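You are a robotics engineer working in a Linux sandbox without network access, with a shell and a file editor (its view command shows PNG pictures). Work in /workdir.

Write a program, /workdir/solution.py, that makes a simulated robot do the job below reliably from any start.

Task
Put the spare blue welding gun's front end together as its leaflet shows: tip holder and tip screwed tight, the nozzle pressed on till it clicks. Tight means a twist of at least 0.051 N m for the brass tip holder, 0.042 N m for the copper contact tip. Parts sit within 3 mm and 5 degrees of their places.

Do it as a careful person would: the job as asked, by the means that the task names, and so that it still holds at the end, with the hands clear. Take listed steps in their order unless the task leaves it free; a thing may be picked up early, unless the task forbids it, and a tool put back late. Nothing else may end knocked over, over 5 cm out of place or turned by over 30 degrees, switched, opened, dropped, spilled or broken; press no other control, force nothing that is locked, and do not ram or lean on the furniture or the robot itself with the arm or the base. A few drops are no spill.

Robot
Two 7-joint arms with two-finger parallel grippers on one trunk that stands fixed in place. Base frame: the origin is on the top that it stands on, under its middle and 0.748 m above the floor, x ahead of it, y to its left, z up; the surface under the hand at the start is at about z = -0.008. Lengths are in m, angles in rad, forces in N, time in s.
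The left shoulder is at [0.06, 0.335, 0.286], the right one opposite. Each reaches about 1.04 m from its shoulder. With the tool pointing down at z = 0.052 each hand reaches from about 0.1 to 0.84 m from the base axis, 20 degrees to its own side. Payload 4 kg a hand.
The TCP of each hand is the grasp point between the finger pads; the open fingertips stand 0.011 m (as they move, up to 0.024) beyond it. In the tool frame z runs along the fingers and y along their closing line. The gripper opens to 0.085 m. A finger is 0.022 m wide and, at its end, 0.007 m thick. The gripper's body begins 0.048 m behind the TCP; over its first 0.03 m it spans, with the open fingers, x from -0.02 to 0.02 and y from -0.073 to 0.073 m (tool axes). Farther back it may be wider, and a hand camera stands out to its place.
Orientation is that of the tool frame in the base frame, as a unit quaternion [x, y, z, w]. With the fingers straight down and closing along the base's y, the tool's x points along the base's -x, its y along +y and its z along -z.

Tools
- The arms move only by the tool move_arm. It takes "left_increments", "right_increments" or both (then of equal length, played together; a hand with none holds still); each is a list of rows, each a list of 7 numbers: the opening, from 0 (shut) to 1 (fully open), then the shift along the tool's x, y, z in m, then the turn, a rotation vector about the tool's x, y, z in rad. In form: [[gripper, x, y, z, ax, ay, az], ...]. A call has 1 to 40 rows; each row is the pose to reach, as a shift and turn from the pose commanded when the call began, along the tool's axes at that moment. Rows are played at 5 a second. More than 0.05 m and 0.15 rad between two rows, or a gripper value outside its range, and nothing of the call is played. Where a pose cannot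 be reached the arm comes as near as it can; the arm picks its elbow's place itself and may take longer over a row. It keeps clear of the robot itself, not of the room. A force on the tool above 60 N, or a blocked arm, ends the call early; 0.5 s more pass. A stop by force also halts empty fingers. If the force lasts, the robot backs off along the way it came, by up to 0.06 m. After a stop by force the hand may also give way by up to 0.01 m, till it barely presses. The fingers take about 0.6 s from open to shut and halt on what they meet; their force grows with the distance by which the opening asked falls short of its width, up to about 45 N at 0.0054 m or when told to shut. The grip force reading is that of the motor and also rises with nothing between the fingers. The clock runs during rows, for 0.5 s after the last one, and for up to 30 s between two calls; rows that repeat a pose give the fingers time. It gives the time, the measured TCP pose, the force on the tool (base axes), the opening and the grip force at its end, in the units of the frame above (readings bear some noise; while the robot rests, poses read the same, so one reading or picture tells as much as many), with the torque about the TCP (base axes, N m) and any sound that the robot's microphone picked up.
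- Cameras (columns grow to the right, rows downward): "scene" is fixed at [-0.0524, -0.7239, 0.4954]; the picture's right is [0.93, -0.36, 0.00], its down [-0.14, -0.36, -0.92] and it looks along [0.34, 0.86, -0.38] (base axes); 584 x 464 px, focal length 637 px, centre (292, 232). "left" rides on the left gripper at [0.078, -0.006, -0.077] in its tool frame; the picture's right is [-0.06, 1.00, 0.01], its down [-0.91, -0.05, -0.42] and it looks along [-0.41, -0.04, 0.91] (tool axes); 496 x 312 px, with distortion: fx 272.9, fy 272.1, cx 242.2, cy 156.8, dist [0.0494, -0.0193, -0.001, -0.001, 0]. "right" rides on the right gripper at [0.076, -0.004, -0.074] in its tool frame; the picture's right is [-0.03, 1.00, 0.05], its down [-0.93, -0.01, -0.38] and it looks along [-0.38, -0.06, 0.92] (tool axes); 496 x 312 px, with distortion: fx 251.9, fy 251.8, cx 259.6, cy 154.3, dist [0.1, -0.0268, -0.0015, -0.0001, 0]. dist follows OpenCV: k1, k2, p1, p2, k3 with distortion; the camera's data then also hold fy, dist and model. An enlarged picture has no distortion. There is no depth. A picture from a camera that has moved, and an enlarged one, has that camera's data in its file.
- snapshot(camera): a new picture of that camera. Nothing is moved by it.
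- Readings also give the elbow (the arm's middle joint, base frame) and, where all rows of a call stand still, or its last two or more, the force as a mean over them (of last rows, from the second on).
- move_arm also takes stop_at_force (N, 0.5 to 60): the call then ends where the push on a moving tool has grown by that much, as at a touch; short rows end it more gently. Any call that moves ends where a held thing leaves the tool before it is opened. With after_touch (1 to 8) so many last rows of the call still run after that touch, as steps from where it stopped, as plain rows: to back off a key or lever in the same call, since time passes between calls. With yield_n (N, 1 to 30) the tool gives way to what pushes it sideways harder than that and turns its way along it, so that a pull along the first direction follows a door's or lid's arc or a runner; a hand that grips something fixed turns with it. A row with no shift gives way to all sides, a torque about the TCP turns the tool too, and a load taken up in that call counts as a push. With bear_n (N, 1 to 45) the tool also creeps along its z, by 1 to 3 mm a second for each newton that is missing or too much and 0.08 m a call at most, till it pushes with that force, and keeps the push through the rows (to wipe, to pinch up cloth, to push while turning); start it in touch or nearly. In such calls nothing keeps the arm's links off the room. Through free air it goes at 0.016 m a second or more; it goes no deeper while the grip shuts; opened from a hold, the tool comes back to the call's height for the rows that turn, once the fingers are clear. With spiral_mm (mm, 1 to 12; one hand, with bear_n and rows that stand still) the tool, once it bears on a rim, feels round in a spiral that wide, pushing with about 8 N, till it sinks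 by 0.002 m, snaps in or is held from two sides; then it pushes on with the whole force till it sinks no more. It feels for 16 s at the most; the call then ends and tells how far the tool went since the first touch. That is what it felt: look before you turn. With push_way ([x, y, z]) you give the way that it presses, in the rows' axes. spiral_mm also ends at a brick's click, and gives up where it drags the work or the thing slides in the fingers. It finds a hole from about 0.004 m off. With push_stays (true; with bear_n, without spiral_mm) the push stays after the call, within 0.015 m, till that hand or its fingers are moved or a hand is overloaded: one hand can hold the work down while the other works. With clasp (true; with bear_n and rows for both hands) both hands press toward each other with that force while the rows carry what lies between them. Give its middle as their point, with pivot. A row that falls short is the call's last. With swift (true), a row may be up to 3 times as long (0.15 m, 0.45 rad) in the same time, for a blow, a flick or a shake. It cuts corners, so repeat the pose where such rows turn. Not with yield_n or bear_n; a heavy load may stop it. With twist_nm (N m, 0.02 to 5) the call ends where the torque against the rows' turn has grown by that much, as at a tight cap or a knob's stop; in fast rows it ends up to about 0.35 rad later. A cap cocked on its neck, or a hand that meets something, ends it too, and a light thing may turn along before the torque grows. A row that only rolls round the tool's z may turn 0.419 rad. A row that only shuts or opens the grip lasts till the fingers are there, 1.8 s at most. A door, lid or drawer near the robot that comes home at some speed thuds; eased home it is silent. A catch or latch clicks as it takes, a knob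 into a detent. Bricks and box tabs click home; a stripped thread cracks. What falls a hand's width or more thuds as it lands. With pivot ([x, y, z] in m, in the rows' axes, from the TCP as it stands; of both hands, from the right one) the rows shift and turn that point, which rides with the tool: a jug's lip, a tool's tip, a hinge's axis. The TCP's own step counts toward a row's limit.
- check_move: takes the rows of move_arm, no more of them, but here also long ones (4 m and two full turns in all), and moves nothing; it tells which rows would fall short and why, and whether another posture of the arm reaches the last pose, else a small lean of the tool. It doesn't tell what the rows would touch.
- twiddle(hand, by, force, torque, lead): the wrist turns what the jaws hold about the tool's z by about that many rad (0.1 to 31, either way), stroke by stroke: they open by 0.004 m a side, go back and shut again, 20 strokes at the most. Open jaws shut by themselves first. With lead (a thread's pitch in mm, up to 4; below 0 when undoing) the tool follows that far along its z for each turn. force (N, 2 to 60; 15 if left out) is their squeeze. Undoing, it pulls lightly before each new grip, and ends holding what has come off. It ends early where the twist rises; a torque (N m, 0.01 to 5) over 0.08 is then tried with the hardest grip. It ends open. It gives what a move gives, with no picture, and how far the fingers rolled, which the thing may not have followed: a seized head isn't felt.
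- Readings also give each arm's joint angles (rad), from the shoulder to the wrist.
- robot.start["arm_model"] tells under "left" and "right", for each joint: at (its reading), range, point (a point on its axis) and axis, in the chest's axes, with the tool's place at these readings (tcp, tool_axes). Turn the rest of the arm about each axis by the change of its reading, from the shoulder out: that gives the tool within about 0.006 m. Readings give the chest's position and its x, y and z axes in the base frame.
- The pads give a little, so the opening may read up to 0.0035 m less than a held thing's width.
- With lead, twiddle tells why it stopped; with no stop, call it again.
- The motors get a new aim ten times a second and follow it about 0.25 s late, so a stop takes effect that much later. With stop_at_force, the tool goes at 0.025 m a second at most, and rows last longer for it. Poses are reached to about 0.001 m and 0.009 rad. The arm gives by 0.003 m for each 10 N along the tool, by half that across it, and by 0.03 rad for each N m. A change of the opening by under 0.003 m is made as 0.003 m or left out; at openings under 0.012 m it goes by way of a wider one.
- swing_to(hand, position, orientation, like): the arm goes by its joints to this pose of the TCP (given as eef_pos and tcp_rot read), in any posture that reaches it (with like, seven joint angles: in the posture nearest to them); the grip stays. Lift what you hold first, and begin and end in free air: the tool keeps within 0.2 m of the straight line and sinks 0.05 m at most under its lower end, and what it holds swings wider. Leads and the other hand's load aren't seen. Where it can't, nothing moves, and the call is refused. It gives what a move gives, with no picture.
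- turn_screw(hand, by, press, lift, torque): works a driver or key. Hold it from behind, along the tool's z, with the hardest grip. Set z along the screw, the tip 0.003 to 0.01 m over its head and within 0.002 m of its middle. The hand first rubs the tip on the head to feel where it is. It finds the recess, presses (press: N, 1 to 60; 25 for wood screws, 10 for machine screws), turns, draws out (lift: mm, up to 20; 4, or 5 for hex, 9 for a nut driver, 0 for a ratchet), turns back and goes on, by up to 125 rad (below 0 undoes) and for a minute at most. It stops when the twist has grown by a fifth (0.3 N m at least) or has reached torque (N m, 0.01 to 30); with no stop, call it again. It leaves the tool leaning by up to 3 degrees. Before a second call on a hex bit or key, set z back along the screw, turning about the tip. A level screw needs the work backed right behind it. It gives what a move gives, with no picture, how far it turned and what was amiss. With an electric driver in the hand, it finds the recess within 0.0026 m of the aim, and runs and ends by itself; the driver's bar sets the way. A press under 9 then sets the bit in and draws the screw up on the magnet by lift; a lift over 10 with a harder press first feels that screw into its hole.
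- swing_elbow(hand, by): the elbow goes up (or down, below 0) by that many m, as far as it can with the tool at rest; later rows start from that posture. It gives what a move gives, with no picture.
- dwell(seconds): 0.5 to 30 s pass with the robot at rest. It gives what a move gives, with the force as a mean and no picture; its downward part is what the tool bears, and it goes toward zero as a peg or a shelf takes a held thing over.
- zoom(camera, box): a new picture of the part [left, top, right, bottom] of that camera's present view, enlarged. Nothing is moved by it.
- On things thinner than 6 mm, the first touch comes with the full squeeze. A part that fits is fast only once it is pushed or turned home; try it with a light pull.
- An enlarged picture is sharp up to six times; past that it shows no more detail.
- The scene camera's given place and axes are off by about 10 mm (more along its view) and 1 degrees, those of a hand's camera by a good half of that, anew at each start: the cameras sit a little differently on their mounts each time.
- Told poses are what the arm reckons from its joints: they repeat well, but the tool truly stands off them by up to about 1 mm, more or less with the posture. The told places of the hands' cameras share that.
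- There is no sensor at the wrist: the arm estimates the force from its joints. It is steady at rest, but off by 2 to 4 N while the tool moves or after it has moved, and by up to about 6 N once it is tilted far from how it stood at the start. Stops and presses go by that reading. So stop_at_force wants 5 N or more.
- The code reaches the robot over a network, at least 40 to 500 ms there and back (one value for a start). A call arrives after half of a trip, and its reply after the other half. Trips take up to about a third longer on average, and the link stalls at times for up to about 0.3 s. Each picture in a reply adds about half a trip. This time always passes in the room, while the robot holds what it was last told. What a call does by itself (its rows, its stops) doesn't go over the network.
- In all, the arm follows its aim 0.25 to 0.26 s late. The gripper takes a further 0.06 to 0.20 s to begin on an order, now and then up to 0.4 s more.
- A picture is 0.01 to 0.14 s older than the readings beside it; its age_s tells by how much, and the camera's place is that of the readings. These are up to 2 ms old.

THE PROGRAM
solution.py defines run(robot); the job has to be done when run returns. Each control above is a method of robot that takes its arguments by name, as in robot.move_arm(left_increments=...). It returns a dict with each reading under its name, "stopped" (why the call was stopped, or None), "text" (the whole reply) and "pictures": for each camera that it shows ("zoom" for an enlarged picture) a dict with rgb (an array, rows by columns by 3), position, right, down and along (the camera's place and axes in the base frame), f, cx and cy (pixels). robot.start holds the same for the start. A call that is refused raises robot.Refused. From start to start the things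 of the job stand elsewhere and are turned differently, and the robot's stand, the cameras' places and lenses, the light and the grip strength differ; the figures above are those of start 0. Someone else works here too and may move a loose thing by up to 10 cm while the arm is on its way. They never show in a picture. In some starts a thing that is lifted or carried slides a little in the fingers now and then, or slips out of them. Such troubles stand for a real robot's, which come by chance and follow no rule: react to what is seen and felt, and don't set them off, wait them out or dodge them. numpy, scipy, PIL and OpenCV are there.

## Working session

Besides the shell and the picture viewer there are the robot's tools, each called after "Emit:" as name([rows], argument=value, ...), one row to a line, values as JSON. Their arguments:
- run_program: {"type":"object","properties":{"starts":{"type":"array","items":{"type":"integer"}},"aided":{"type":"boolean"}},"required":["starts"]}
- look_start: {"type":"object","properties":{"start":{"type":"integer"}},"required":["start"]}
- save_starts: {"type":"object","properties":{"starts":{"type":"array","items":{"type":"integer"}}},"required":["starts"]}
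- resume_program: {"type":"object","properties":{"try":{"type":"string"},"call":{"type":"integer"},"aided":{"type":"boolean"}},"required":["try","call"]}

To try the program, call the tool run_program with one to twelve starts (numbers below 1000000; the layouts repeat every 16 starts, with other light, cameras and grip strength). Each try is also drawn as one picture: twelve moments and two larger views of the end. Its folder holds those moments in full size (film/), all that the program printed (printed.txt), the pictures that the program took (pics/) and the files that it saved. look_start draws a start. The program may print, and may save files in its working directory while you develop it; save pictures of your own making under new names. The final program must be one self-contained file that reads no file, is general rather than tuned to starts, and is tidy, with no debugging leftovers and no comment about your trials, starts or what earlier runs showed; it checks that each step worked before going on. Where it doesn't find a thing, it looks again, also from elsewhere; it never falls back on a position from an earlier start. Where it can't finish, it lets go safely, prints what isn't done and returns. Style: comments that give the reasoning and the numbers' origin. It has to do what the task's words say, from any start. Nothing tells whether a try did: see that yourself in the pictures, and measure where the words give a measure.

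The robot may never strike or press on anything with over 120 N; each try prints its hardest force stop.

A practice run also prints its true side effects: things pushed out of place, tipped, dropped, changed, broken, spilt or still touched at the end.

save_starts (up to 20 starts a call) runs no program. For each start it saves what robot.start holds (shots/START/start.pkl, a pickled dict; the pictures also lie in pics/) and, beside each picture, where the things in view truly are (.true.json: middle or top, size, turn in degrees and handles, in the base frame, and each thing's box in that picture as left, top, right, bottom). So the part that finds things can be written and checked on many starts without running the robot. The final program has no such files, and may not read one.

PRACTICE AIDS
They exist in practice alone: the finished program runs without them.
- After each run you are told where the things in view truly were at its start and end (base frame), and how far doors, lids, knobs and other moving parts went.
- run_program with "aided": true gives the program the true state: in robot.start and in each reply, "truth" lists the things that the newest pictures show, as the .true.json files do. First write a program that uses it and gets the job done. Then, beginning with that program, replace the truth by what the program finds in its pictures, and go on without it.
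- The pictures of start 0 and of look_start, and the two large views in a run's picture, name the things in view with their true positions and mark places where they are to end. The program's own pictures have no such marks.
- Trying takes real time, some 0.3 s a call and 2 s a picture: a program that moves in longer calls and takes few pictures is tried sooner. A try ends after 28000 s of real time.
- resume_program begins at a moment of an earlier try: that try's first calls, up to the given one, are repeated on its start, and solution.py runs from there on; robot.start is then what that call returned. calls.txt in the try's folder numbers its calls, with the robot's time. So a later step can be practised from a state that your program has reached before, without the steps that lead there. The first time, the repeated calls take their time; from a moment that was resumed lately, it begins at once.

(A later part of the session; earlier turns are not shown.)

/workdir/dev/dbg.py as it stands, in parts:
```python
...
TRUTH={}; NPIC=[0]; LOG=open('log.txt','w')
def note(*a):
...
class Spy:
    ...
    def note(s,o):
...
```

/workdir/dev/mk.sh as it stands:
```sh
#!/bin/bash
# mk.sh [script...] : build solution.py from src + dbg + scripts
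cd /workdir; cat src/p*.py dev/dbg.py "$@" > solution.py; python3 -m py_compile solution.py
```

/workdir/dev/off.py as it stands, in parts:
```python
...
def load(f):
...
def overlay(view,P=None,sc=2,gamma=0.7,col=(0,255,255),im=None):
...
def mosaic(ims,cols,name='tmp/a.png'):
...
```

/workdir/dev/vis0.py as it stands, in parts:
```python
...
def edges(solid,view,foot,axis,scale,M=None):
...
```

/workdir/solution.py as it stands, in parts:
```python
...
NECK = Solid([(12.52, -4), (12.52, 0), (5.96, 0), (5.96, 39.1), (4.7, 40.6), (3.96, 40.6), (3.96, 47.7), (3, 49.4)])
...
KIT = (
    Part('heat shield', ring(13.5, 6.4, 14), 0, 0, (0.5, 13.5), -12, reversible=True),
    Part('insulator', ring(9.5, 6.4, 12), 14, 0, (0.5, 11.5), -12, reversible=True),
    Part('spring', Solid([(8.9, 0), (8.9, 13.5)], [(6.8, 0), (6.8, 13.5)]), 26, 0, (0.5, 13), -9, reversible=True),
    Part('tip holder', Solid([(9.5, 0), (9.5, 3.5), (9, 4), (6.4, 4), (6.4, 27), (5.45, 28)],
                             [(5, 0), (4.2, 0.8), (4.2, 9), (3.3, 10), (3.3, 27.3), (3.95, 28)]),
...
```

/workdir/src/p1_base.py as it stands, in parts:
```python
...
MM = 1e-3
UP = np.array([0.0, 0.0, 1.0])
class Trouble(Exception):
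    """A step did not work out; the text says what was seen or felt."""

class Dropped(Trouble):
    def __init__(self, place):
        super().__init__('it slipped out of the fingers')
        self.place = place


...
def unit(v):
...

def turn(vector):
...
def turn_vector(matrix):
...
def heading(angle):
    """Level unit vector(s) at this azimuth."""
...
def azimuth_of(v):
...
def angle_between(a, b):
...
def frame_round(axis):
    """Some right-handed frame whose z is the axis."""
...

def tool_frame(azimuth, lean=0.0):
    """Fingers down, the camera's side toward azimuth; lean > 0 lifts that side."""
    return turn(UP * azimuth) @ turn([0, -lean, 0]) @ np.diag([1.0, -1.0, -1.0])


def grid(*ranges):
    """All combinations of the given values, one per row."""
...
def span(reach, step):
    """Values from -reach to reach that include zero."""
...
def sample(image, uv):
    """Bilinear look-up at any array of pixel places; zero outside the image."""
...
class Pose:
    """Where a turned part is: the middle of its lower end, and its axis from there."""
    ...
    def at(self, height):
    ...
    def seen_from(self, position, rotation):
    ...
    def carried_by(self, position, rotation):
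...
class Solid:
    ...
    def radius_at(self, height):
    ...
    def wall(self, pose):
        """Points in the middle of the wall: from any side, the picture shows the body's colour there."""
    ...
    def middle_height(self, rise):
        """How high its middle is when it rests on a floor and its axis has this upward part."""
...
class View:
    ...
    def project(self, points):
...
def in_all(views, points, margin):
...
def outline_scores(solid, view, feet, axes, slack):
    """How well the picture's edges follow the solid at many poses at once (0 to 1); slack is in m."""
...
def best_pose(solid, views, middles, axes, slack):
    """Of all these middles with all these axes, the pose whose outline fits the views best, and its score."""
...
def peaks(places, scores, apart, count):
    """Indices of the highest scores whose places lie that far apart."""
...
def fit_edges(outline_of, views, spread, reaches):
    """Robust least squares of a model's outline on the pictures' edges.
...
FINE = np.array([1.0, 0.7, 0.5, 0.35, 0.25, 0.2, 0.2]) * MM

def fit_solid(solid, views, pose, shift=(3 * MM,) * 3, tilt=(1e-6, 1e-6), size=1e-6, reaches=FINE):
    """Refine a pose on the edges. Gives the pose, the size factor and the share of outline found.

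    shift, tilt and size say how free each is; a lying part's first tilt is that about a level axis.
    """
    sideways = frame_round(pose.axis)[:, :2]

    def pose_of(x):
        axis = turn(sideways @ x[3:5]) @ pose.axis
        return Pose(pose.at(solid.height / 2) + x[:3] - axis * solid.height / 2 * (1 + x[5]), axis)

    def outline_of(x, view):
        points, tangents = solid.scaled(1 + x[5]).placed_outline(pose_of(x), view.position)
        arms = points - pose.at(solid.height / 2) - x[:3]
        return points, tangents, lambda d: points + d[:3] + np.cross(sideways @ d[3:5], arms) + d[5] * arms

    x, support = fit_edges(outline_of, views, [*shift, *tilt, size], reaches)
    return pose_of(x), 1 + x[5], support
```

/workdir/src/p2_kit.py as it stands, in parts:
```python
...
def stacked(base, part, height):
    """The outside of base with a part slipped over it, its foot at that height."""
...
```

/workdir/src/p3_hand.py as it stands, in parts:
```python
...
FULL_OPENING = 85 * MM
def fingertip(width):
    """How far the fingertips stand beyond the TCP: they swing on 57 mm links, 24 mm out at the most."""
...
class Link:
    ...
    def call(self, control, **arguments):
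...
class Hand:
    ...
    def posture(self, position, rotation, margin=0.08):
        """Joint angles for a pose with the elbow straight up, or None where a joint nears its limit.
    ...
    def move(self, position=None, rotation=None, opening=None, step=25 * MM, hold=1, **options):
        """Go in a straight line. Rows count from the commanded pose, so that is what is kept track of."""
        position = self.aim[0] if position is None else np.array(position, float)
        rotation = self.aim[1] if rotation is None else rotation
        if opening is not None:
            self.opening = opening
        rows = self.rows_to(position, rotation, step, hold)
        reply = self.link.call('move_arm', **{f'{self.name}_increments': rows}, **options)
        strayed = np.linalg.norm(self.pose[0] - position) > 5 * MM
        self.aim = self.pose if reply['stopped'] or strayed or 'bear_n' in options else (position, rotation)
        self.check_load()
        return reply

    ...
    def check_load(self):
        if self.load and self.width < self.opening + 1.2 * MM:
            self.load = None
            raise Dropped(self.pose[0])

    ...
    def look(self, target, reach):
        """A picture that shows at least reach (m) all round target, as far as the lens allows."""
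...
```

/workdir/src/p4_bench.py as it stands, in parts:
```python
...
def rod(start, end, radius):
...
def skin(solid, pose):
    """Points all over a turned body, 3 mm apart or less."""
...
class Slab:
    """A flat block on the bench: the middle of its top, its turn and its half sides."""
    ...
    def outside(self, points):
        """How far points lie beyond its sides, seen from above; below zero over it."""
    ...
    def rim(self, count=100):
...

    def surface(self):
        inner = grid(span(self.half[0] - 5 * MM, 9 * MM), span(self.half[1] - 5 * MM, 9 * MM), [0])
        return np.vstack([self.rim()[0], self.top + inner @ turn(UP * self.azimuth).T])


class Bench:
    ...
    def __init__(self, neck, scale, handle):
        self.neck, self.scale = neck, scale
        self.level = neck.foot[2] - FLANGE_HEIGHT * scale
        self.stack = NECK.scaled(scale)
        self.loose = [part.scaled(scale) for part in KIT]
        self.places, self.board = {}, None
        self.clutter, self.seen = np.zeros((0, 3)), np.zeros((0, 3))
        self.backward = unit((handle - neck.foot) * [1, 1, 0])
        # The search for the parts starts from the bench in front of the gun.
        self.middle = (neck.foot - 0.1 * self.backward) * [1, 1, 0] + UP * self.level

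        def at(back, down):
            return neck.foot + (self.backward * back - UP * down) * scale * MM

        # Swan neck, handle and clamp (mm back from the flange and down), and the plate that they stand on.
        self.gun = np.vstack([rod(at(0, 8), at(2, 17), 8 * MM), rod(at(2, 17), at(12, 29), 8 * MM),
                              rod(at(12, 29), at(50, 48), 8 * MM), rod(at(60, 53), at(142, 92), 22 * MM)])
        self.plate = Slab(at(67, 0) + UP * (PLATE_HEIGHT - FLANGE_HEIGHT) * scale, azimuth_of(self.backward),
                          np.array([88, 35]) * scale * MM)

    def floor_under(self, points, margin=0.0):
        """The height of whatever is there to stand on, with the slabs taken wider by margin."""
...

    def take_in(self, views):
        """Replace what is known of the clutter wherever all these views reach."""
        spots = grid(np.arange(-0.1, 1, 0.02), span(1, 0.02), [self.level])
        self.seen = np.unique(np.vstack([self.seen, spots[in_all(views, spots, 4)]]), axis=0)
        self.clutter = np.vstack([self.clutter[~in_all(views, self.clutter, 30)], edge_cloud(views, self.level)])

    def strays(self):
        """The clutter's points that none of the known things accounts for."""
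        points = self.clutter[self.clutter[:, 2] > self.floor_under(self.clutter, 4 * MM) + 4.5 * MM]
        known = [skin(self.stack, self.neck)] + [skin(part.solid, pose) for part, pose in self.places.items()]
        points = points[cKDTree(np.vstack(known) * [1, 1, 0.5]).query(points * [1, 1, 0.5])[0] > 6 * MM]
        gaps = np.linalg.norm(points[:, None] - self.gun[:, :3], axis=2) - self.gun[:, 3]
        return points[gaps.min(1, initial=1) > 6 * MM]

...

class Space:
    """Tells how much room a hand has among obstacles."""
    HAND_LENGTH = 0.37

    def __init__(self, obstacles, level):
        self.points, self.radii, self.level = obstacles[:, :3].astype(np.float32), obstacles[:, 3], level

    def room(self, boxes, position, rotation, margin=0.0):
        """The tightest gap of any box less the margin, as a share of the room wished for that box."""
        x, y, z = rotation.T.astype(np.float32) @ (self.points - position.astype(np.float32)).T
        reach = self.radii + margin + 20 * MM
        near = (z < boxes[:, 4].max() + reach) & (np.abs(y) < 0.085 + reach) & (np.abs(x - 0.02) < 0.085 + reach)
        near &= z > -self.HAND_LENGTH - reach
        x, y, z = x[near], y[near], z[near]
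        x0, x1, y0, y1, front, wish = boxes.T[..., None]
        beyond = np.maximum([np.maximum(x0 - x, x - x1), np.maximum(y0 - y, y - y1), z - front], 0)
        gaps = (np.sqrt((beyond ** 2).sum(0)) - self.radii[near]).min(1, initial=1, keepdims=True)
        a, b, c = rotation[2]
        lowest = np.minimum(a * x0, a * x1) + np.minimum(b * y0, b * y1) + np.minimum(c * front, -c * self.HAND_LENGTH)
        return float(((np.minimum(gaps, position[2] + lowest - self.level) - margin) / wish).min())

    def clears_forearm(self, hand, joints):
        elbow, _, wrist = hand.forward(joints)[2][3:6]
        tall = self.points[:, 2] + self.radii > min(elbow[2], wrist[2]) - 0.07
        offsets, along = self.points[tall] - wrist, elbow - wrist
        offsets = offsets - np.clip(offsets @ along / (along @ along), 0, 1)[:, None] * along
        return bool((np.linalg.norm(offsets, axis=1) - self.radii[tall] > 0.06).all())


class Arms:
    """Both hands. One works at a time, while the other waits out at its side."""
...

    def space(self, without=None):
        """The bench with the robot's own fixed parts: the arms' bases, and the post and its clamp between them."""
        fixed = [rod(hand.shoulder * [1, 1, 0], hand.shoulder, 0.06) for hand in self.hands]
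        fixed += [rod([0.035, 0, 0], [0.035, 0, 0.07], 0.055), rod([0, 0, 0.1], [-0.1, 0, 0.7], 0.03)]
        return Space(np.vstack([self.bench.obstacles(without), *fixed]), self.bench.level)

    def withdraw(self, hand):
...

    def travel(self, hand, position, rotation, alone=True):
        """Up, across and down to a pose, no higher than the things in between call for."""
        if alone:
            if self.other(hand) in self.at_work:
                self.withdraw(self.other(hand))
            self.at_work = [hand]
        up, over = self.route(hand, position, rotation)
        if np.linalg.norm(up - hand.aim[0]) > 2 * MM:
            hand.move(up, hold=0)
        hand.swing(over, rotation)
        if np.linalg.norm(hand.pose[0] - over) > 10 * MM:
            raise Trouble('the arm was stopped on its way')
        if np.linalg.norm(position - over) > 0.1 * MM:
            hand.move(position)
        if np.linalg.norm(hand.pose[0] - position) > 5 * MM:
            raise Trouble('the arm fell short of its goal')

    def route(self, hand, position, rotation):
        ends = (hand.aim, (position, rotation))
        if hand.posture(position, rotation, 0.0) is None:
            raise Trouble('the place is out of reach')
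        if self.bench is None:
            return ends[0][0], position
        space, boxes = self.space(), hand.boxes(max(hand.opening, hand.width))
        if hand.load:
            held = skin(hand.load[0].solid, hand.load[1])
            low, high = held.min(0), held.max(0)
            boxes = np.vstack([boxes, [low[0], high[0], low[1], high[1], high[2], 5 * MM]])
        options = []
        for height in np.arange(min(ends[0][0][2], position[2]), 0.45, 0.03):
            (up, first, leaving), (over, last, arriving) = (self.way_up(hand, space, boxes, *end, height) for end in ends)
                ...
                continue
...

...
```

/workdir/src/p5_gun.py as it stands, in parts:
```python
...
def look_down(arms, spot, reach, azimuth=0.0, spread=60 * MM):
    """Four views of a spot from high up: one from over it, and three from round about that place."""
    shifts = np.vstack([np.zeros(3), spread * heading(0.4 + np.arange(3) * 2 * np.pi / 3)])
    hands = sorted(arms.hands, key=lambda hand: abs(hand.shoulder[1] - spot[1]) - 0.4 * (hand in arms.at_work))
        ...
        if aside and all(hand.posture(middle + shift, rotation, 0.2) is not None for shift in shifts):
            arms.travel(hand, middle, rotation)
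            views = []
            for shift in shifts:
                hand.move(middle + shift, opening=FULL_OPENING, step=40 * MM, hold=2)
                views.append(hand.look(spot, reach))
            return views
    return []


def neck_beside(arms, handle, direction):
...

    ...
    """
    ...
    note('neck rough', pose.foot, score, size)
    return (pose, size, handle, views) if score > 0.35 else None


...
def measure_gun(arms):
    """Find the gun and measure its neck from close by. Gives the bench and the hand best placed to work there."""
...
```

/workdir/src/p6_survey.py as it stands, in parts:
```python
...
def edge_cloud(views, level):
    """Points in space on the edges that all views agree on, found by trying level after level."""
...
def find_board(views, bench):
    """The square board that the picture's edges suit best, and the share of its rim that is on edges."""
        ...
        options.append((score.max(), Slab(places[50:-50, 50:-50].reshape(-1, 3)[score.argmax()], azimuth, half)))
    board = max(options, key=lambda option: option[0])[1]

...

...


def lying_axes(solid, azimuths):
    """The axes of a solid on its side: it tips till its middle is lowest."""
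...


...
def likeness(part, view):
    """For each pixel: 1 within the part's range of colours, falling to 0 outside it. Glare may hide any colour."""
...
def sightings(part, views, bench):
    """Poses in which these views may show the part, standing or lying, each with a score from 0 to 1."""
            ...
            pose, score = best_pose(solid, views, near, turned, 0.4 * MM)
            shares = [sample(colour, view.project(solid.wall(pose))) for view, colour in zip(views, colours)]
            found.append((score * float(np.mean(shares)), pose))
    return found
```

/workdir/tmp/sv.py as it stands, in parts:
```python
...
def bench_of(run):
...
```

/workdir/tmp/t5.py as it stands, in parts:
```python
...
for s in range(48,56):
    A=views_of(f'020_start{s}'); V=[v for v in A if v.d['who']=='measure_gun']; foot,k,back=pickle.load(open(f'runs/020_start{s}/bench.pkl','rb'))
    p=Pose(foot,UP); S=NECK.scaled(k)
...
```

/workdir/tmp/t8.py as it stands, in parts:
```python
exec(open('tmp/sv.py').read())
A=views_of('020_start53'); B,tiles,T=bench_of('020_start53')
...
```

```bash
cd /workdir && python3 - <<'E'
s=open('src/p1_base.py').read()
s=s.replace('''def fit_solid(solid, views, pose, shift=(3 * MM,) * 3, tilt=(1e-6, 1e-6), size=1e-6, reaches=FINE):''','''def fit_solid(solid, views, pose, shift=(3 * MM,) * 3, tilt=1e-6, size=1e-6, above=-1.0):''')
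s=s.replace('''    shift, tilt and size say how free each is; a lying part's first tilt is that about a level axis.
''','''    shift, tilt and size say how free each is. Only the outline above that height on the solid counts.
''')
s=s.replace('''        arms = points - pose.at(solid.height / 2) - x[:3]
''','''        counted = (points - pose_of(x).foot) @ pose.axis > above
        points, tangents = points[counted], tangents[counted]
        arms = points - pose.at(solid.height / 2) - x[:3]
''')
s=s.replace("[*shift, *tilt, size], reaches)","[*shift, tilt, tilt, size], FINE)")
s=s.replace('''def tool_frame(''','''def axes_near(axis, reach, step):
    """The axis tilted by up to reach to all sides."""
    return turn(grid(span(reach, step), span(reach, step), [0]) @ frame_round(axis).T) @ axis


def tool_frame(''')
s=s.replace('''class Dropped(Trouble):
    def __init__(self, place):
        super().__init__('it slipped out of the fingers')
        self.place = place
''','''class Lost(Trouble):
    """The part isn't where it was taken to be; place is where to look for it first."""

    def __init__(self, text, place):
        super().__init__(text)
        self.place = place
''')
open('src/p1_base.py','w').write(s)

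s=open('src/p3_hand.py').read()
s=s.replace("raise Dropped(self.pose[0])","raise Lost('it slipped out of the fingers', self.pose[0])")
open('src/p3_hand.py','w').write(s)

s=open('src/p4_bench.py').read()
s=s.replace('''        points = self.clutter[self.clutter[:, 2] > self.floor_under(self.clutter, 4 * MM) + 4.5 * MM]
''','''        # Heights scatter by 2 mm, and twice that on shadows and wood grain; the board's pegs are 4 mm high.
        floor = np.maximum(self.floor_under(self.clutter, 4 * MM), self.level + 2 * MM)
        points = self.clutter[self.clutter[:, 2] > floor + 3 * MM]
''')
s=s.replace('''    def space(self, without=None):
        """The bench with the robot's own fixed parts: the arms' bases, and the post and its clamp between them."""
        fixed = [rod(hand.shoulder * [1, 1, 0], hand.shoulder, 0.06) for hand in self.hands]
        fixed += [rod([0.035, 0, 0], [0.035, 0, 0.07], 0.055), rod([0, 0, 0.1], [-0.1, 0, 0.7], 0.03)]
''','''    def space(self, hand, without=None):
        """The bench with the robot itself: this arm's base, the waiting arm, and the post and its clamp."""
        own, other = hand.shoulder, self.other(hand).shoulder
        fixed = [rod(own * [1, 1, 0], own, 0.068), rod(other * [1, 1, 0], other + UP * 0.4, 0.068),
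                 rod([0.035, 0, 0], [0.035, 0, 0.07], 0.055), rod([0, 0, 0.1], [-0.1, 0, 0.7], 0.03)]
''')
s=s.replace("space, boxes = self.space(), hand","space, boxes = self.space(hand), hand")
open('src/p4_bench.py','w').write(s)

s=open('src/p5_gun.py').read()
s=s.replace('''    """Four views of a spot from high up: one from over it, and three from round about that place."""
    shifts = np.vstack([np.zeros(3), spread * heading(0.4 + np.arange(3) * 2 * np.pi / 3)])''','''    """Four views of a spot from high up: first the one from over it, where the hand stays, and three from round it."""
    shifts = np.vstack([spread * heading(0.4 + np.arange(3) * 2 * np.pi / 3), np.zeros(3)])''')
s=s.replace('''            arms.travel(hand, middle, rotation)
            views = []''','''            arms.travel(hand, middle + shifts[0], rotation)
            views = []''')
s=s.replace('''                views.append(hand.look(spot, reach))
            return views''','''                views.insert(0, hand.look(spot, reach))
            return views''')
s=s.replace("if score > 0.35 else None","if score > 0.25 else None")
open('src/p5_gun.py','w').write(s)

s=open('src/p6_survey.py').read()
s=s.replace('''            shares = [sample(colour, view.project(solid.wall(pose))) for view, colour in zip(views, colours)]
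            found.append((score * float(np.mean(shares)), pose))
    return found
''','''            shares = [sample(colour, view.project(solid.wall(pose))) for view, colour in zip(views, colours)]
            found.append((score * float(np.mean(shares)), pose))
    return sorted(found, key=lambda sighting: -sighting[0])


def refine(solid, views, pose, shifts, tilt):
    """Search round a pose, coarsely and then finely. Gives the best pose and its score.

    A body on a flat floor either stands or lies, so another slant has to fit clearly better to be believed.
    """
    upright = pose.axis[2] > 0.7

    def resting(axis, reach, step):
        return [UP] if upright else lying_axes(solid, azimuth_of(axis) + span(reach, step / 2))

    options = []
    for axes_round, merit in ((resting, 1.15), (axes_near, 1.0))[:2 if tilt else 1]:
        rough, _ = best_pose(solid, views, pose.at(solid.height / 2) + shifts, axes_round(pose.axis, tilt, 0.15), 0.6 * MM)
        near = rough.at(solid.height / 2) + grid(span(1.2, 0.4), span(1.2, 0.4), span(2.4, 0.6)) * MM
        fine, score = best_pose(solid, views, near, axes_round(rough.axis, 0.1, 0.05), 0.2 * MM)
        options.append((merit * score, fine, score))
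    return max(options, key=lambda option: option[0])[1:]


def scan(arms, spot, azimuth=0.0, afresh=False):
    """Look down on a spot and enter the clutter, the board and the missing parts there on the bench.

    afresh: something has moved, so what was known of the parts in view no longer counts.
    """
    bench = arms.bench
    views = look_down(arms, spot * [1, 1, 0] + UP * bench.level, 0.135, azimuth)
    if not views:
        return
    bench.take_in(views)
    if bench.board is None or afresh:
        board, support = find_board(views, bench)
        bench.board = board if support > 0.6 and in_all(views[:1], board.rim()[0], 0).mean() > 0.8 else bench.board
    if afresh:
        bench.places = {part: pose for part, pose in bench.places.items() if not in_all(views, pose.foot, 25)}
    # The spring has no colour of its own and passes for any ring, so it gets what the others leave.
    for part in sorted(bench.loose, key=lambda part: part.name == 'spring'):
        if part not in bench.places:
            confirm(part, views, arms.at_work[0], bench)


def confirm(part, views, hand, bench):
    """Enlarge the likeliest sightings of a part in turn, and enter the first that bears the closer look."""
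    solid, tried = part.solid, list(bench.mistaken[part])
    for score, pose in sightings(part, views, bench):
        middle = pose.at(solid.height / 2)
        if score < 0.13 or len(tried) >= len(bench.mistaken[part]) + 3:
            return
        if bench.taken(middle) or any(np.linalg.norm(middle - other) < 8 * MM for other in tried):
            continue
        tried.append(middle)
        close = hand.look(middle, 30 * MM + solid.height / 3)
        along = frame_round(unit(middle - close.position))
        shifts = grid(span(2, 1), span(2, 1), span(6, 2)) * MM @ along.T
        pose, _ = refine(solid, [close, close, *views[1:]], pose, shifts, 0.45)
        outline = outline_scores(solid, close, pose.foot[None], pose.axis, 0.3 * MM)[0]
        colour = sample(likeness(part, close), close.project(solid.wall(pose))).mean()
        note('confirm', part.name, score, outline, colour, pose.at(solid.height / 2), pose.axis, truth_gap(part, pose))
        if outline * colour > 0.22:
            bench.places[part] = pose
            return
''')
open('src/p6_survey.py','w').write(s)
E
cat > tmp/t9.py <<'E'
exec(open('tmp/sv.py').read())
for s in (52,53):
    B,tiles,T=bench_of(f'020_start{s}')
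    P=edge_cloud(tiles[1],B.level); P=P[(np.abs(P[:,1])<.1)&(P[:,0]<.1)]
    for z0,z1 in ((0,.01),(.01,.03),(.03,.06),(.06,.09),(.09,.3)):
        Q=P[(P[:,2]>z0)&(P[:,2]<=z1)]
        if len(Q): print(s,z0,len(Q),np.percentile(Q[:,0],[90,100]).round(3),np.percentile(Q[:,1],[0,100]).round(3),np.percentile(np.hypot(*Q[:,:2].T),[50,90,100]).round(3))
    if s==52: ims=[overlay(v,np.vstack([[.035,0,z]+.055*heading(np.arange(0,6.3,.02)) for z in (0,.07)]),sc=1.5) for v in tiles[1][:3:2]]
mosaic(ims,2)
E
python3 tmp/t9.py
```

```text
52 0 17 [0.1 0.1] [-0.077 -0.037] [0.05  0.125 0.126]
52 0.01 30 [0.098 0.1  ] [-0.098 -0.079] [0.126 0.134 0.138]
52 0.03 39 [0.03  0.034] [-0.048 -0.032] [0.048 0.05  0.051]
52 0.06 2 [-0.035 -0.035] [-0.032 -0.031] [0.047 0.047 0.047]
52 0.09 15 [0.073 0.073] [-0.018  0.021] [0.016 0.074 0.076]
53 0 99 [0.052 0.1  ] [0.004 0.057] [0.055 0.058 0.108]
53 0.03 97 [0.04  0.046] [0.019 0.048] [0.044 0.05  0.051]
53 0.06 20 [0.074 0.074] [-0.019  0.031] [0.034 0.074 0.076]
53 0.09 30 [0.072 0.074] [-0.013  0.028] [0.028 0.072 0.075]
```

View /workdir/tmp/a.png

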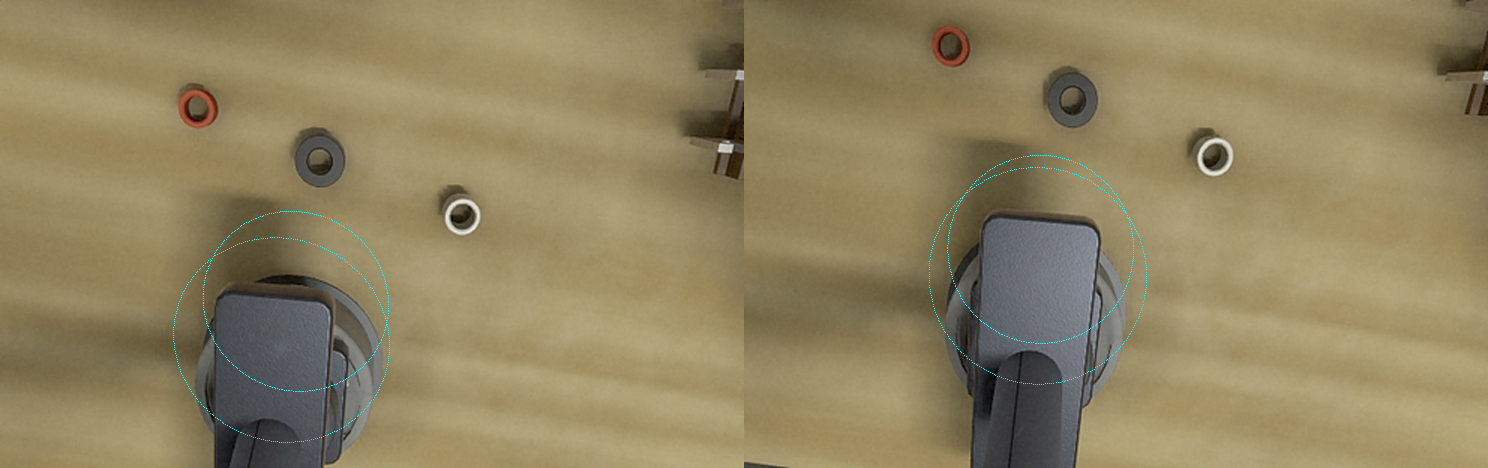

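```bash
cd /workdir && python3 - <<'E'
s=open('src/p4_bench.py').read()
s=s.replace("rod([0.035, 0, 0], [0.035, 0, 0.07], 0.055), rod([0, 0, 0.1], [-0.1, 0, 0.7], 0.03)]","""rod([0, 0, 0], [0, 0, 0.05], 0.058), rod([0, 0, 0.08], [0.05, 0, 0.08], 0.036),
                 rod([0, 0, 0.1], [-0.1, 0, 0.7], 0.03)]""")
s=s.replace('''        self.places, self.board = {}, None
''','''        self.places, self.board = {}, None
        self.mistaken = {part: [] for part in self.loose}    # places of things that only look like a part
''')
s=s.replace('''    def take_in(self, views):''','''    def taken(self, point):
        """Whether a known part stands or lies at this point."""
        return any(np.linalg.norm((pose.at(height) - point)[:2]) < part.solid.radius
                   for part, pose in self.places.items() for height in np.linspace(0.2, 0.8, 4) * part.solid.height)

    def take_in(self, views):''')
s=s.replace('''    def surface(self):
        inner''','''    def fitted(self, views):
        """The slab shifted onto the edges in these views, and the share of its rim that lies on edges."""
        def outline_of(x, view):
            points, tangents = Slab(self.top + x[:3], self.azimuth + x[3], self.half).rim()
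            return points, tangents, lambda d: points + d[:3] + np.cross(UP * d[3], points - self.top)

        x, support = fit_edges(outline_of, views, [2 * MM, 2 * MM, 0.5 * MM, 0.01], np.array([2.5, 2, 1.5, 1.5]) * MM)
        return Slab(self.top + x[:3] * [1, 1, 0], self.azimuth + x[3], self.half), support

    def surface(self):
        inner''')
s=s.replace('''        space, boxes = self.space(hand), hand.boxes(max(hand.opening, hand.width))
        if hand.load:
            held = skin(hand.load[0].solid, hand.load[1])
            low, high = held.min(0), held.max(0)
            boxes = np.vstack([boxes, [low[0], high[0], low[1], high[1], high[2], 5 * MM]])
''','''        space, boxes = self.space(hand), bulk(hand, max(hand.opening, hand.width), hand.load)
''')
s=s.replace('''class Space:
''','''def bulk(hand, width, load=None):
    """The hand's boxes, and one more round the part that it holds."""
    if load is None:
        return hand.boxes(width)
    held = skin(load[0].solid, load[1])
    low, high = held.min(0), held.max(0)
    return np.vstack([hand.boxes(width), [low[0], high[0], low[1], high[1], high[2], 5 * MM]])


class Space:
''')
open('src/p4_bench.py','w').write(s)
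s=open('src/p6_survey.py').read()
a=s.index("    board = max(options, key=lambda option: option[0])[1]"); b=s.index("def lying_axes")
s=s[:a]+"    return max(options, key=lambda option: option[0])[1].fitted(views)\n\n\n"+s[b:]
open('src/p6_survey.py','w').write(s)
E
cat > src/p7_grasp.py <<'E'


# ---------------------------------------------------------------- choosing a grip
# The fingers always close along a level line. A part that is held by its sides then has its axis in
# the tool's x-z plane, and some lean of the tool sets it upright, whether it stood or lay before.

CLEARANCE = 4 * MM     # between each open pad and the part
LIFT = 22 * MM         # straight up, this frees the nozzle from its 16 mm peg and the tip from its hole
STAND_BACK = 50 * MM   # from the grip, along the fingers, for the last look at a part


@dataclass(frozen=True)
class Grasp:
    hand: Hand
    position: np.ndarray
    rotation: np.ndarray
    width: float       # of the part between the pads
    opening: float
    direct: bool       # whether the part can go onto the neck in this grip

    def hover(self, part, pose):
        """The TCP's place with the fingertips well short of the part."""
        nearest = ((skin(part.solid, pose) - self.position) @ self.rotation[:, 2]).min()
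        return self.position - self.rotation[:, 2] * (STAND_BACK + max(10 * MM - nearest, 0))


def pad_reach(held):
    """The height, on a held part, of the pads' lowest corner."""
    return ((grid([-11, 11], [0], [-13, 24.2]) * MM - held.foot) @ held.axis).min()


def upright_lean(axis):
    """The lean of the tool that sets this axis (in the tool frame) upright."""
    return np.arctan2(axis[0], -axis[2])


def holds(part, axis, by_ends):
    """Poses of a part with this axis between the pads, each with a cost that is near 0 for a firm, central hold."""
    if by_ends:
        contacts = heading(np.arange(40) * np.pi / 20) @ frame_round(axis).T * (part.solid.radius - 1 * MM)
        length = np.pi * part.solid.radius
    else:
        length = part.flank[1] - part.flank[0]
        contacts = np.linspace(-length / 2, length / 2, 40)[:, None] * axis
    middles = grid(span(12, 2), [0], np.arange(6, 34, 1.0)) * MM
    x, _, z = np.moveaxis(middles[:, None] + contacts, 2, 0)
    # A contact counts from 1 mm inside the pad's border, and fully from 4 mm.
    inside = np.minimum(11 * MM - np.abs(x), 24 * MM - z)
    gripped = np.clip((inside - 1 * MM) / (3 * MM), 0, 1).mean(1) * length
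    costs = 4 * MM / np.clip(gripped, 1 * MM, 18 * MM) + 15 * np.abs(middles[:, 0]) - 2 * middles[:, 2]
    options = [(cost, Pose(middle - axis * np.mean(part.flank), axis))
               for cost, middle in zip(costs[gripped > 3.5 * MM], middles[gripped > 3.5 * MM])]
    return [option for option in options if by_ends or pad_reach(option[1]) >= part.keep]


def strain(hand, space, positions, rotation):
    """A cost for working at these places that grows toward the joints' limits; infinite out of reach."""
    postures = [hand.posture(position, rotation) for position in positions]
    if any(joints is None or not space.clears_forearm(hand, joints) for joints in postures):
        return np.inf
    postures = np.array(postures)
    spare = np.minimum(postures - hand.limits[:, 0], hand.limits[:, 1] - postures).min()
    # With the wrist straight, its first and last joints line up and a small move needs a large turn of both.
    spare = min(spare, np.abs(postures[:, 5]).min())
    return 2 * max(0.3 - spare, 0) + 0.04 * np.abs(postures[0, [4, 6]]).sum() + 0.2 * np.ptp(postures, axis=0).max()


def viewing_place(bench, rotation, boxes):
    """The TCP's place from which the camera sees the stack on the neck past the fingers and what they hold."""
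    stack = bench.stack
    depth = boxes[:, 4].max() + abs(rotation[2, 2]) * stack.height / 2 + stack.radius + 20 * MM
    return bench.neck.at(stack.height / 2) - rotation @ [(5 + 20 * max(rotation[2, 0], 0)) * MM, 0, depth]


def plan_mounting(arms, hand, part, held):
    """The cost and the tool's azimuth of the best way to put a part, held like that, on the neck."""
    bench, lean, best = arms.bench, upright_lean(held.axis), (np.inf, None)
    space, boxes = arms.space(hand, without=NECK), bulk(hand, 2 * part.solid.radius, (part, held))
    for azimuth in np.arange(24) * np.pi / 12 if -1.2 < lean < 1.9 else ():
        rotation = tool_frame(azimuth, lean)
        places = [bench.neck.at(height) - rotation @ held.foot
                  for height in (part.seat + part.proud, bench.stack.height + 15 * MM)]
        places.append(viewing_place(bench, rotation, boxes))
        room = min(space.room(hand.boxes(2 * (part.solid.radius + CLEARANCE)), place, rotation) for place in places)
        cost = 0.25 * abs(lean) + max(1 - room, 0)
        if room > 0.3 and cost < best[0]:
            best = min(best, (cost + strain(hand, space, places, rotation), azimuth), key=lambda option: option[0])
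    return best


def plan_grasp(arms, part, pose, hands, settled=None):
    """The best grasp of a part, or None. Of the hands, the first is preferred; so is the rotation settled on before."""
    solid, options, mountings = part.solid, [], {}
    spaces = {hand: arms.space(hand, without=part) for hand in hands}
    ways_up = [pose, Pose(pose.at(solid.height), -pose.axis)][:1 + (part.reversible and pose.axis[2] < 0.7)]
    azimuths = azimuth_of(pose.axis) + np.arange(24) * np.pi / 12
    for azimuth, lean, way in product(azimuths, np.radians([0, 15, -15, 30, -25, 45, 55]), ways_up):
        rotation = tool_frame(azimuth, lean)
        axis = way.axis @ rotation
        by_ends = part.reversible and abs(axis[1]) > 0.96
        skew = np.hypot(axis[0], axis[2]) if by_ends else abs(axis[1])
        grips = holds(part, axis, by_ends) if skew < 0.3 else []
        if not grips:
            continue
        opening = 2 * solid.radius * np.hypot(axis[0], axis[2]) + solid.height * abs(axis[1]) + 2 * CLEARANCE
        firmest = min(grips, key=lambda grip: grip[0])[1]
        for rank, hand in enumerate(hands):
            key = hand, round(upright_lean(axis) / 0.1)
            if not by_ends and key not in mountings:
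                mountings[key] = plan_mounting(arms, hand, part, firmest)[0]
            # A grip that doesn't serve at the neck means setting the part down and taking it again.
            mounting = 1.5 if by_ends else min(mountings[key], 1.5)
            grasp = Grasp(hand, way.foot - rotation @ firmest.foot, rotation,
                          solid.height if by_ends else 2 * solid.radius_at(np.mean(part.flank)), opening, mounting < 1.5)
            base = strain(hand, spaces[hand], [grasp.position, grasp.hover(part, pose)], rotation)
            base += mounting + 0.15 * rank + 0.25 * abs(lean) + 2 * skew
            if settled is not None and (rank or np.linalg.norm(turn_vector(settled.T @ rotation)) > 0.13):
                base += 0.25
            if base < np.inf:
                options += [(base + cost, grasp, way.foot - rotation @ held.foot) for cost, held in grips]
    least, best = np.inf, None
    for cost, grasp, position in sorted(options, key=lambda option: option[0]):
        if cost >= least:
            break
        space, boxes = spaces[grasp.hand], grasp.hand.boxes(grasp.opening)
        room = space.room(boxes, position, grasp.rotation)
        if room > 0.3:
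            room = min(room, space.room(boxes, position + UP * LIFT, grasp.rotation))
            cost += 2.5 * max(1 - room, 0) ** 2
        if room > 0.3 and cost < least:
            least, best = cost, replace(grasp, position=position)
            noted = room
    if best: note('grasp', part.name, best.hand.name, 'cost', least, 'room', noted, 'az', azimuth_of(best.rotation[:, 0]), 'lean', np.arcsin(best.rotation[2, 0]), 'mid', (pose.at(solid.height / 2) - best.position) @ best.rotation * 1e3, best.direct)
    return best


def free_places(arms, hand, rotation):
    """Poses of the TCP, best first, that set the held part on bare bench at the slant that it has at this rotation."""
    bench, (part, held) = arms.bench, hand.load
    space = arms.space(hand)
    gaps = np.array([(np.linalg.norm(space.points[:, :2] - spot[:2], axis=1) - space.radii).min() for spot in bench.seen])
    merits = np.minimum(gaps, 0.07) - 0.1 * np.linalg.norm(bench.seen - bench.middle, axis=1)
    for index, swivel in product(peaks(bench.seen, merits, 0.05, 6), np.radians([0, 45, -45, 90, -90, 135, -135, 180])):
        turned = turn(UP * swivel) @ rotation
        middle = bench.seen[index] + UP * part.solid.middle_height((turned @ held.axis)[2])
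        position = middle - turned @ held.at(part.solid.height / 2)
        if gaps[index] > 0.03 and strain(hand, space, [position, position + UP * 0.06], turned) < 0.4:
            yield position, turned
E
cat > src/p8_job.py <<'E'


# ---------------------------------------------------------------- the job

SQUEEZE = 4 * MM       # the opening asked falls short of a part by this much: a grip of some 35 N
TOUCH = 10.0           # N; a guarded move ends at this force, well over the 4 N that the estimate is off by
LEEWAY = 1.8 * MM      # a part this near its seat counts as home; the task allows 3 mm


class Job:
    """Takes the parts one by one from the bench to the gun."""

    def __init__(self, arms):
        self.arms = arms
        self.bench, self.main = measure_gun(arms)
        self.plumb = tool_frame(azimuth_of(self.bench.neck.foot - self.main.shoulder))
        self.pick_rotation = self.plumb
        for ahead in (0.02, -0.14, 0.18):
            scan(arms, self.bench.middle + [ahead, 0, 0])

    def fit(self, part):
        """Get one part onto the gun and home, starting over from wherever it is after each mishap."""
        last_seen, on_neck = None, False
        for _ in range(10):
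            try:
                if on_neck and self.drive_home(part):
                    break
                on_neck = False
                if part not in self.bench.places:
                    self.search(part, last_seen)
                hand, direct = self.pick_up(part)
                if not direct:
                    self.set_down(hand, regrip=True)
                    continue
                on_neck, last_seen = True, self.bench.neck.foot
                self.put_on_neck(hand, part)
                if self.drive_home(part):
                    break
                on_neck = False
                raise Trouble('it did not stay on the neck')
            except Trouble as trouble:
                print(f'{part.name}: {trouble}')
                note('TROUBLE', part.name, trouble)
                last_seen = trouble.place if isinstance(trouble, Lost) else last_seen
                self.let_go()
        else:
            raise Trouble(f'the {part.name} could not be fitted')
        self.bench.loose.remove(part)
        self.bench.stack = stacked(self.bench.stack, part, part.seat)

    def let_go(self):
        for hand in self.arms.hands:
            if hand.load:
                self.set_down(hand)

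    # -- looking

    def search(self, part, last_seen):
        """Look for a part where it was last seen, then all round the gun, from other sides than before."""
        bench = self.bench
        spots = [bench.middle + [ahead, aside, 0] for aside in (0, 0.3, -0.3) for ahead in (0.04, -0.12, 0.2)]
        if last_seen is not None:
            spots = [last_seen, *sorted(spots, key=lambda spot: np.linalg.norm(spot - last_seen))]
        self.searches = getattr(self, 'searches', 0) + 1
        for spot in spots:
            scan(self.arms, spot + 0.025 * heading(2.4 * self.searches), 0.3 * np.sin(2.4 * self.searches), afresh=True)
            if part in bench.places:
                return
        raise Trouble('it is nowhere to be seen')

    def views_round(self, hand, target, reach):
        """Pictures of a target from where the hand is and from up to two places beside, for depth. It comes back."""
        home, rotation = hand.aim
        space, boxes = self.arms.space(hand), bulk(hand, hand.width, hand.load)
        wanted, views = min(space.room(boxes, home, rotation), 1), []
        for shift in np.array([(-30, 40, 0), (-30, -40, 0), (0, 40, -10), (0, -40, -10), (-45, 0, -10), (25, 0, -25)]):
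            place = home + rotation @ shift * MM
            way = np.vstack([np.linspace(hand.aim[0], place, 5), np.linspace(place, home, 4)])
            if (len(views) < 2 and hand.posture(place, rotation, 0.03) is not None
                    and all(space.room(boxes, point, rotation) >= 0.9 * wanted for point in way)):
                hand.move(place, hold=2)
                views.append(hand.look(target, reach))
        hand.move(home, hold=2)
        return [hand.look(target, reach), *views]

    def measure_part(self, hand, part):
        """Measure a loose part closely, with the arm in the posture in which it is about to take it."""
        bench, solid, pose = self.bench, part.solid, self.bench.places[part]
        middle = pose.at(solid.height / 2)
        views = self.views_round(hand, middle, 28 * MM + solid.height / 4)
        found, score = refine(solid, views, pose, grid(span(5, 1), span(5, 1), span(6, 1.5)) * MM, 0.15)
        note('measure', part.name, score, (found.at(solid.height / 2) - middle) * 1e3, found.axis, truth_gap(part, found))
        if score < 0.2:
            del bench.places[part]
            raise Lost('it is no longer where it was seen', middle)
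        upright = found.axis[2] > 0.9999
        bench.places[part] = fit_solid(solid, views, found, tilt=1e-6 if upright else 0.02, size=0.005)[0]
        if bench.board and abs(bench.board.outside(middle)) < 35 * MM:
            bench.board = bench.board.fitted(views)[0]
        if abs(bench.plate.outside(middle)) < 35 * MM:
            bench.plate = bench.plate.fitted(views)[0]
        note('fitted', truth_gap(part, bench.places[part]))

    @staticmethod
    def measure_hold(hand):
        """See whether the held part has slid or swivelled between the pads, and keep how it sits now."""
        part, held = hand.load
        solid, (position, rotation) = part.solid, hand.pose
        pose = held.carried_by(position, rotation)
        middle = pose.at(solid.height / 2)
        view = hand.look(middle, 16 * MM + solid.height / 2)
        before = best_pose(solid, [view], middle + grid(span(0.4, 0.2), span(0.4, 0.2), [0]) * MM @ rotation.T,
                           [pose.axis], 0.2 * MM)[1]
        shifts = grid(span(3, 0.5), [0], np.arange(-6, 14, 0.5)) * MM @ rotation.T
        axes = turn(span(0.3, 0.05)[:, None] * rotation[:, 1]) @ pose.axis
        moved, score = best_pose(solid, [view], middle + shifts, axes, 0.2 * MM)
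        note('hold', part.name, before, score, (moved.at(solid.height / 2) - middle) @ rotation * 1e3, angle_between(moved.axis, pose.axis))
        if score > 1.25 * before + 0.03:
            # One view tells little about the distance, so a plain slide downward is preferred where it fits.
            slid, plain = best_pose(solid, [view], middle - np.arange(-6, 14, 0.2)[:, None] * MM * UP, [pose.axis], 0.2 * MM)
            note('slid', plain, (slid.foot - pose.foot) * 1e3)
            hand.load = part, (slid if plain > 0.8 * score else moved).seen_from(position, rotation)

    def measure_neck(self, hand):
        """The neck's pose as this arm, in its present posture, reckons it."""
        bench, stack = self.bench, self.bench.stack
        views = self.views_round(hand, bench.neck.at(stack.height * 0.55), 15 * MM + 0.3 * stack.height)
        found, score = refine(stack, views, bench.neck, grid(span(4, 1), span(4, 1), span(3, 1)) * MM, 0)
        if score < 0.15:
            raise Trouble('the neck does not look as it should')
        # The rings lie loose, up to a millimetre off centre, so only what stands out over them counts.
        rings = [part.seat + part.solid.height for part in bench.mistaken if part.reversible and part not in bench.loose]
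        neck, _, support = fit_solid(stack, views, found, above=max(rings, default=-1.0) + 0.5 * MM)
        note('neck', score, support, (found.foot - bench.neck.foot) * 1e3, (neck.foot - bench.neck.foot) * 1e3)
        return neck

    def height_on_neck(self, part):
        """Look at a part on the neck from above. Gives its pose and how far over its seat it is, or None if it's not there."""
        bench, solid, hand = self.bench, part.solid, self.main
        highest = bench.stack.height + solid.height
        self.arms.travel(hand, bench.neck.at(max(highest, part.seat + solid.height + 30 * MM) + 36 * MM), self.plumb)
        hand.move(opening=FULL_OPENING * 0.6)
        middle = bench.neck.at(part.seat + solid.height / 2)
        views = self.views_round(hand, middle + UP * 5 * MM, 25 * MM + solid.height / 4)
        rises = np.arange(-3, (bench.stack.height - part.seat) / MM + 1)
        pose, score = refine(solid, views, Pose(middle - UP * solid.height / 2, UP), grid(span(1, 1), span(1, 1), rises) * MM, 0)
        colour = np.mean([sample(likeness(part, view), view.project(solid.wall(pose))) for view in views])
        excess = (pose.foot - bench.neck.foot)[2] - part.seat
        note('on neck', part.name, score, colour, 'excess', excess * 1e3, (pose.foot - bench.neck.foot)[:2] * 1e3, truth_gap(part, pose))
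        return (pose, excess) if score > 0.15 else None

    # -- handling

    def pick_up(self, part):
        """Grip a loose part and lift it. Gives the hand, and whether that grip serves at the neck."""
        arms, bench = self.arms, self.bench
        grasp = plan_grasp(arms, part, bench.places[part], [self.main, arms.other(self.main)])
        for _ in range(3):
            if grasp is None:
                raise Lost('there is no room for the fingers round it', bench.places.pop(part).foot)
            hand, rotation = grasp.hand, grasp.rotation
            arms.travel(hand, grasp.hover(part, bench.places[part]), rotation, opening=grasp.opening)
            self.measure_part(hand, part)
            grasp = plan_grasp(arms, part, bench.places[part], [hand, arms.other(hand)], settled=rotation)
            if grasp and grasp.hand is hand and np.linalg.norm(turn_vector(rotation.T @ grasp.rotation)) < 0.3:
                break
        else:
            raise Lost('no grip bears a closer look', bench.places.pop(part).foot)
        pose = bench.places.pop(part)
        hover = grasp.hover(part, pose)
        hand.move(hover, grasp.rotation, opening=grasp.opening)
        stopped = hand.move(grasp.position, step=5 * MM, hold=2, stop_at_force=TOUCH)['stopped']
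        if stopped or np.linalg.norm(hand.pose[0] - grasp.position) > 2 * MM:
            hand.move(hover, grasp.rotation)
            raise Lost('something is in the way of the fingers', pose.foot)
        held = pose.seen_from(*hand.pose)
        hand.move(opening=grasp.width - SQUEEZE, hold=5)
        if abs(hand.width - grasp.width + 0.8 * MM) > 1.8 * MM:
            hand.move(opening=grasp.opening, hold=4)
            hand.move(hover)
            raise Lost('the fingers did not close on it', pose.foot)
        if part.reversible and (held.axis @ grasp.rotation.T @ grasp.axis) < 0:
            held = Pose(held.at(part.solid.height), -held.axis)
        # The pads have centred it between them and turned it flat against them.
        axis = unit(held.axis * ([0, 1, 0] if abs(held.axis[1]) > 0.7 else [1, 0, 1]))
        hand.load = part, Pose(held.at(part.solid.height / 2) * [1, 0, 1] - axis * part.solid.height / 2, axis)
        self.pick_rotation = grasp.rotation
        hand.move(grasp.position + UP * LIFT, step=6 * MM)
        return hand, grasp.direct

    def set_down(self, hand, regrip=False):
        """Put the held part on bare bench the way it was found; with regrip, where a grip for the neck can be had."""
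        part, held = hand.load
        hands = [self.main, self.arms.other(self.main)]
        for position, rotation in free_places(self.arms, hand, self.pick_rotation):
            grasp = regrip and plan_grasp(self.arms, part, held.carried_by(position, rotation), hands)
            if not regrip or grasp and grasp.direct:
                break
        else:
            raise Trouble('there is no free place to set it down')
        self.arms.travel(hand, position + UP * 25 * MM, rotation)
        self.lower(hand, position - UP * 1 * MM)
        self.bench.places[part] = held.carried_by(position, rotation)
        self.release(hand, part.solid.height + 15 * MM)

    @staticmethod
    def lower(hand, position):
        """Go down to a place or to a touch. Tells whether it got there."""
        return not hand.move(position, step=4 * MM, hold=2, stop_at_force=TOUCH)['stopped']

    @staticmethod
    def release(hand, rise):
        hand.load = None
        hand.move(opening=hand.width + 2.5 * CLEARANCE, hold=5)
        hand.move(hand.aim[0] + UP * rise, step=10 * MM)

    def put_on_neck(self, hand, part):
        """Thread the held part onto the neck as far as it goes by itself, and let go."""
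        arms, bench = self.arms, self.bench
        for attempt in range(3):
            azimuth = plan_mounting(arms, hand, part, hand.load[1])[1]
            if azimuth is None:
                raise Trouble('it has swivelled too far in the fingers')
            rotation = tool_frame(azimuth, upright_lean(hand.load[1].axis))
            arms.travel(hand, viewing_place(bench, rotation, bulk(hand, hand.width, hand.load)), rotation)
            neck = self.measure_neck(hand)
            self.measure_hold(hand)
            held = hand.load[1]
            rotation = tool_frame(azimuth, upright_lean(held.axis))
            base = neck.foot - rotation @ held.foot
            # Where the pads reach beyond a ring, they stop short of the one below and it slides the rest.
            goal = part.seat + part.proud + max(1 * MM - pad_reach(held), 0)
            gate = base + UP * (bench.stack.height + 12 * MM)
            if hand.aim[0][2] < gate[2]:
                hand.move([*hand.aim[0][:2], gate[2]], rotation, hold=0)
            hand.move(gate, rotation, step=15 * MM, hold=2)
            if not self.lower(hand, base + UP * (goal - 0.5 * MM)) and attempt:
                hand.move(bear_n=TOUCH, spiral_mm=2.5, push_way=(-UP @ rotation).tolist(), hold=3)
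            short = (hand.pose[0] - base)[2] - goal
            note('lowered', part.name, 'short', short * 1e3, truth_gap(part, held.carried_by(*hand.pose)))
            # The nozzle is long enough to be guided well before it is all the way down.
            if short < 1.5 * MM or short + goal < bench.stack.height - 35 * MM:
                self.release(hand, bench.stack.height + part.solid.height - goal - pad_reach(held))
                return
            hand.move(gate, rotation, step=6 * MM)
        raise Trouble('it does not go onto the neck')

    def drive_home(self, part):
        """Screw or press a part that rests on the neck till it is seen to be home. False if it isn't there."""
        fastened = not part.proud
        for _ in range(4):
            seen = self.height_on_neck(part)
            if seen is None:
                return False
            pose, excess = seen
            if fastened and excess < LEEWAY:
                return True
            depth = max(part.keep + 3 * MM, part.flank[1] - 20 * MM, 3 * MM)
            hand, width = self.main, 2 * part.solid.radius_at(np.mean(part.flank))
            hand.move(pose.at(part.solid.height + 36 * MM), opening=width + 2 * CLEARANCE, hold=4)
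            if not self.lower(hand, pose.at(depth + fingertip(width))):
                raise Trouble('the fingers do not get round it on the neck')
            fastened = self.screw(part) if part.pitch else self.press(part, width, excess)
            self.release(hand, part.solid.height + excess)
        raise Trouble('it does not go home')

    def screw(self, part):
        """Turn the part between the fingers till the twist says that it is tight."""
        hand = self.main
        for _ in range(3):
            reply = hand.link.call('twiddle', hand=hand.name, by=31, lead=part.pitch, torque=part.torque)
            hand.aim, hand.opening = hand.pose, hand.width
            if reply['stopped']:
                return 'twist' in reply['stopped'] or 'too hard' in reply['stopped']
        return False

    def press(self, part, width, excess):
        """Push the part down: a ring that hangs lightly, the nozzle harder and harder till it clicks."""
        hand = self.main
        hand.move(opening=width - 1.5 * SQUEEZE, hold=5)
        for force in (20, 32, 44) if part.proud else (TOUCH,):
            if hand.move(bear_n=force, hold=12).get('heard'):
                return True
        return not part.proud


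def run(robot):
    arms, job = Arms(robot), None
    try:
        job = Job(arms)
        for part in list(job.bench.loose):
            job.fit(part)
            print(f'{part.name}: in place')
    except Trouble as trouble:
        left = job.bench.loose if job else KIT
        print(f'Stopped: {trouble}. Not done: {", ".join(part.name for part in left)}.')
    for hand in list(arms.at_work):
        arms.withdraw(hand)
E
python3 - <<'E'
s=open('/workdir/src/p7_grasp.py').read()
s=s.replace("    width: float       # of the part between the pads\n","    axis: np.ndarray   # of the part, toward the end that is to be on top\n    width: float       # of the part between the pads\n")
s=s.replace("way.foot - rotation @ firmest.foot, rotation,\n","way.foot - rotation @ firmest.foot, rotation, way.axis,\n")
open('/workdir/src/p7_grasp.py','w').write(s)
s=open('/workdir/src/p8_job.py').read()
s=s.replace("if part.reversible and (held.axis @ grasp.rotation.T @ grasp.axis) < 0:","if pose.axis @ grasp.axis < 0:")
open('/workdir/src/p8_job.py','w').write(s)
s=open('/workdir/src/p4_bench.py').read()
s=s.replace('''    def travel(self, hand, position, rotation, alone=True):
        """Up, across and down to a pose, no higher than the things in between call for."""''','''    def travel(self, hand, position, rotation, opening=None, alone=True):
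        """Up, across and down to a pose, no higher than the things in between call for."""''')
s=s.replace('''        up, over = self.route(hand, position, rotation)
        if np.linalg.norm(up - hand.aim[0]) > 2 * MM:''','''        if opening is not None:
            hand.move(opening=opening, hold=3)
        up, over = self.route(hand, position, rotation)
        if np.linalg.norm(up - hand.aim[0]) > 2 * MM:''')
open('/workdir/src/p4_bench.py','w').write(s)
s=open('/workdir/dev/dbg.py').read()
s+='''
def truth_gap(part,pose):
    t=TRUTH.get(part.name.split()[-1])
    return '' if t is None else f"gap {((pose.at(part.solid.height/2)-t['centre'])*1e3).round(1)} tilt {t['tilt']}"
_run=run
def run(robot):
    t0=time.process_time()
    try: _run(Spy(robot))
    finally: print('cpu',round(time.process_time()-t0),'pics',NPIC[0])
'''
open('/workdir/dev/dbg.py','w').write(s)
E
echo "def truth_gap(*a): return ''" >> dev/off.py; dev/mk.sh
```

```text
(no output)
```

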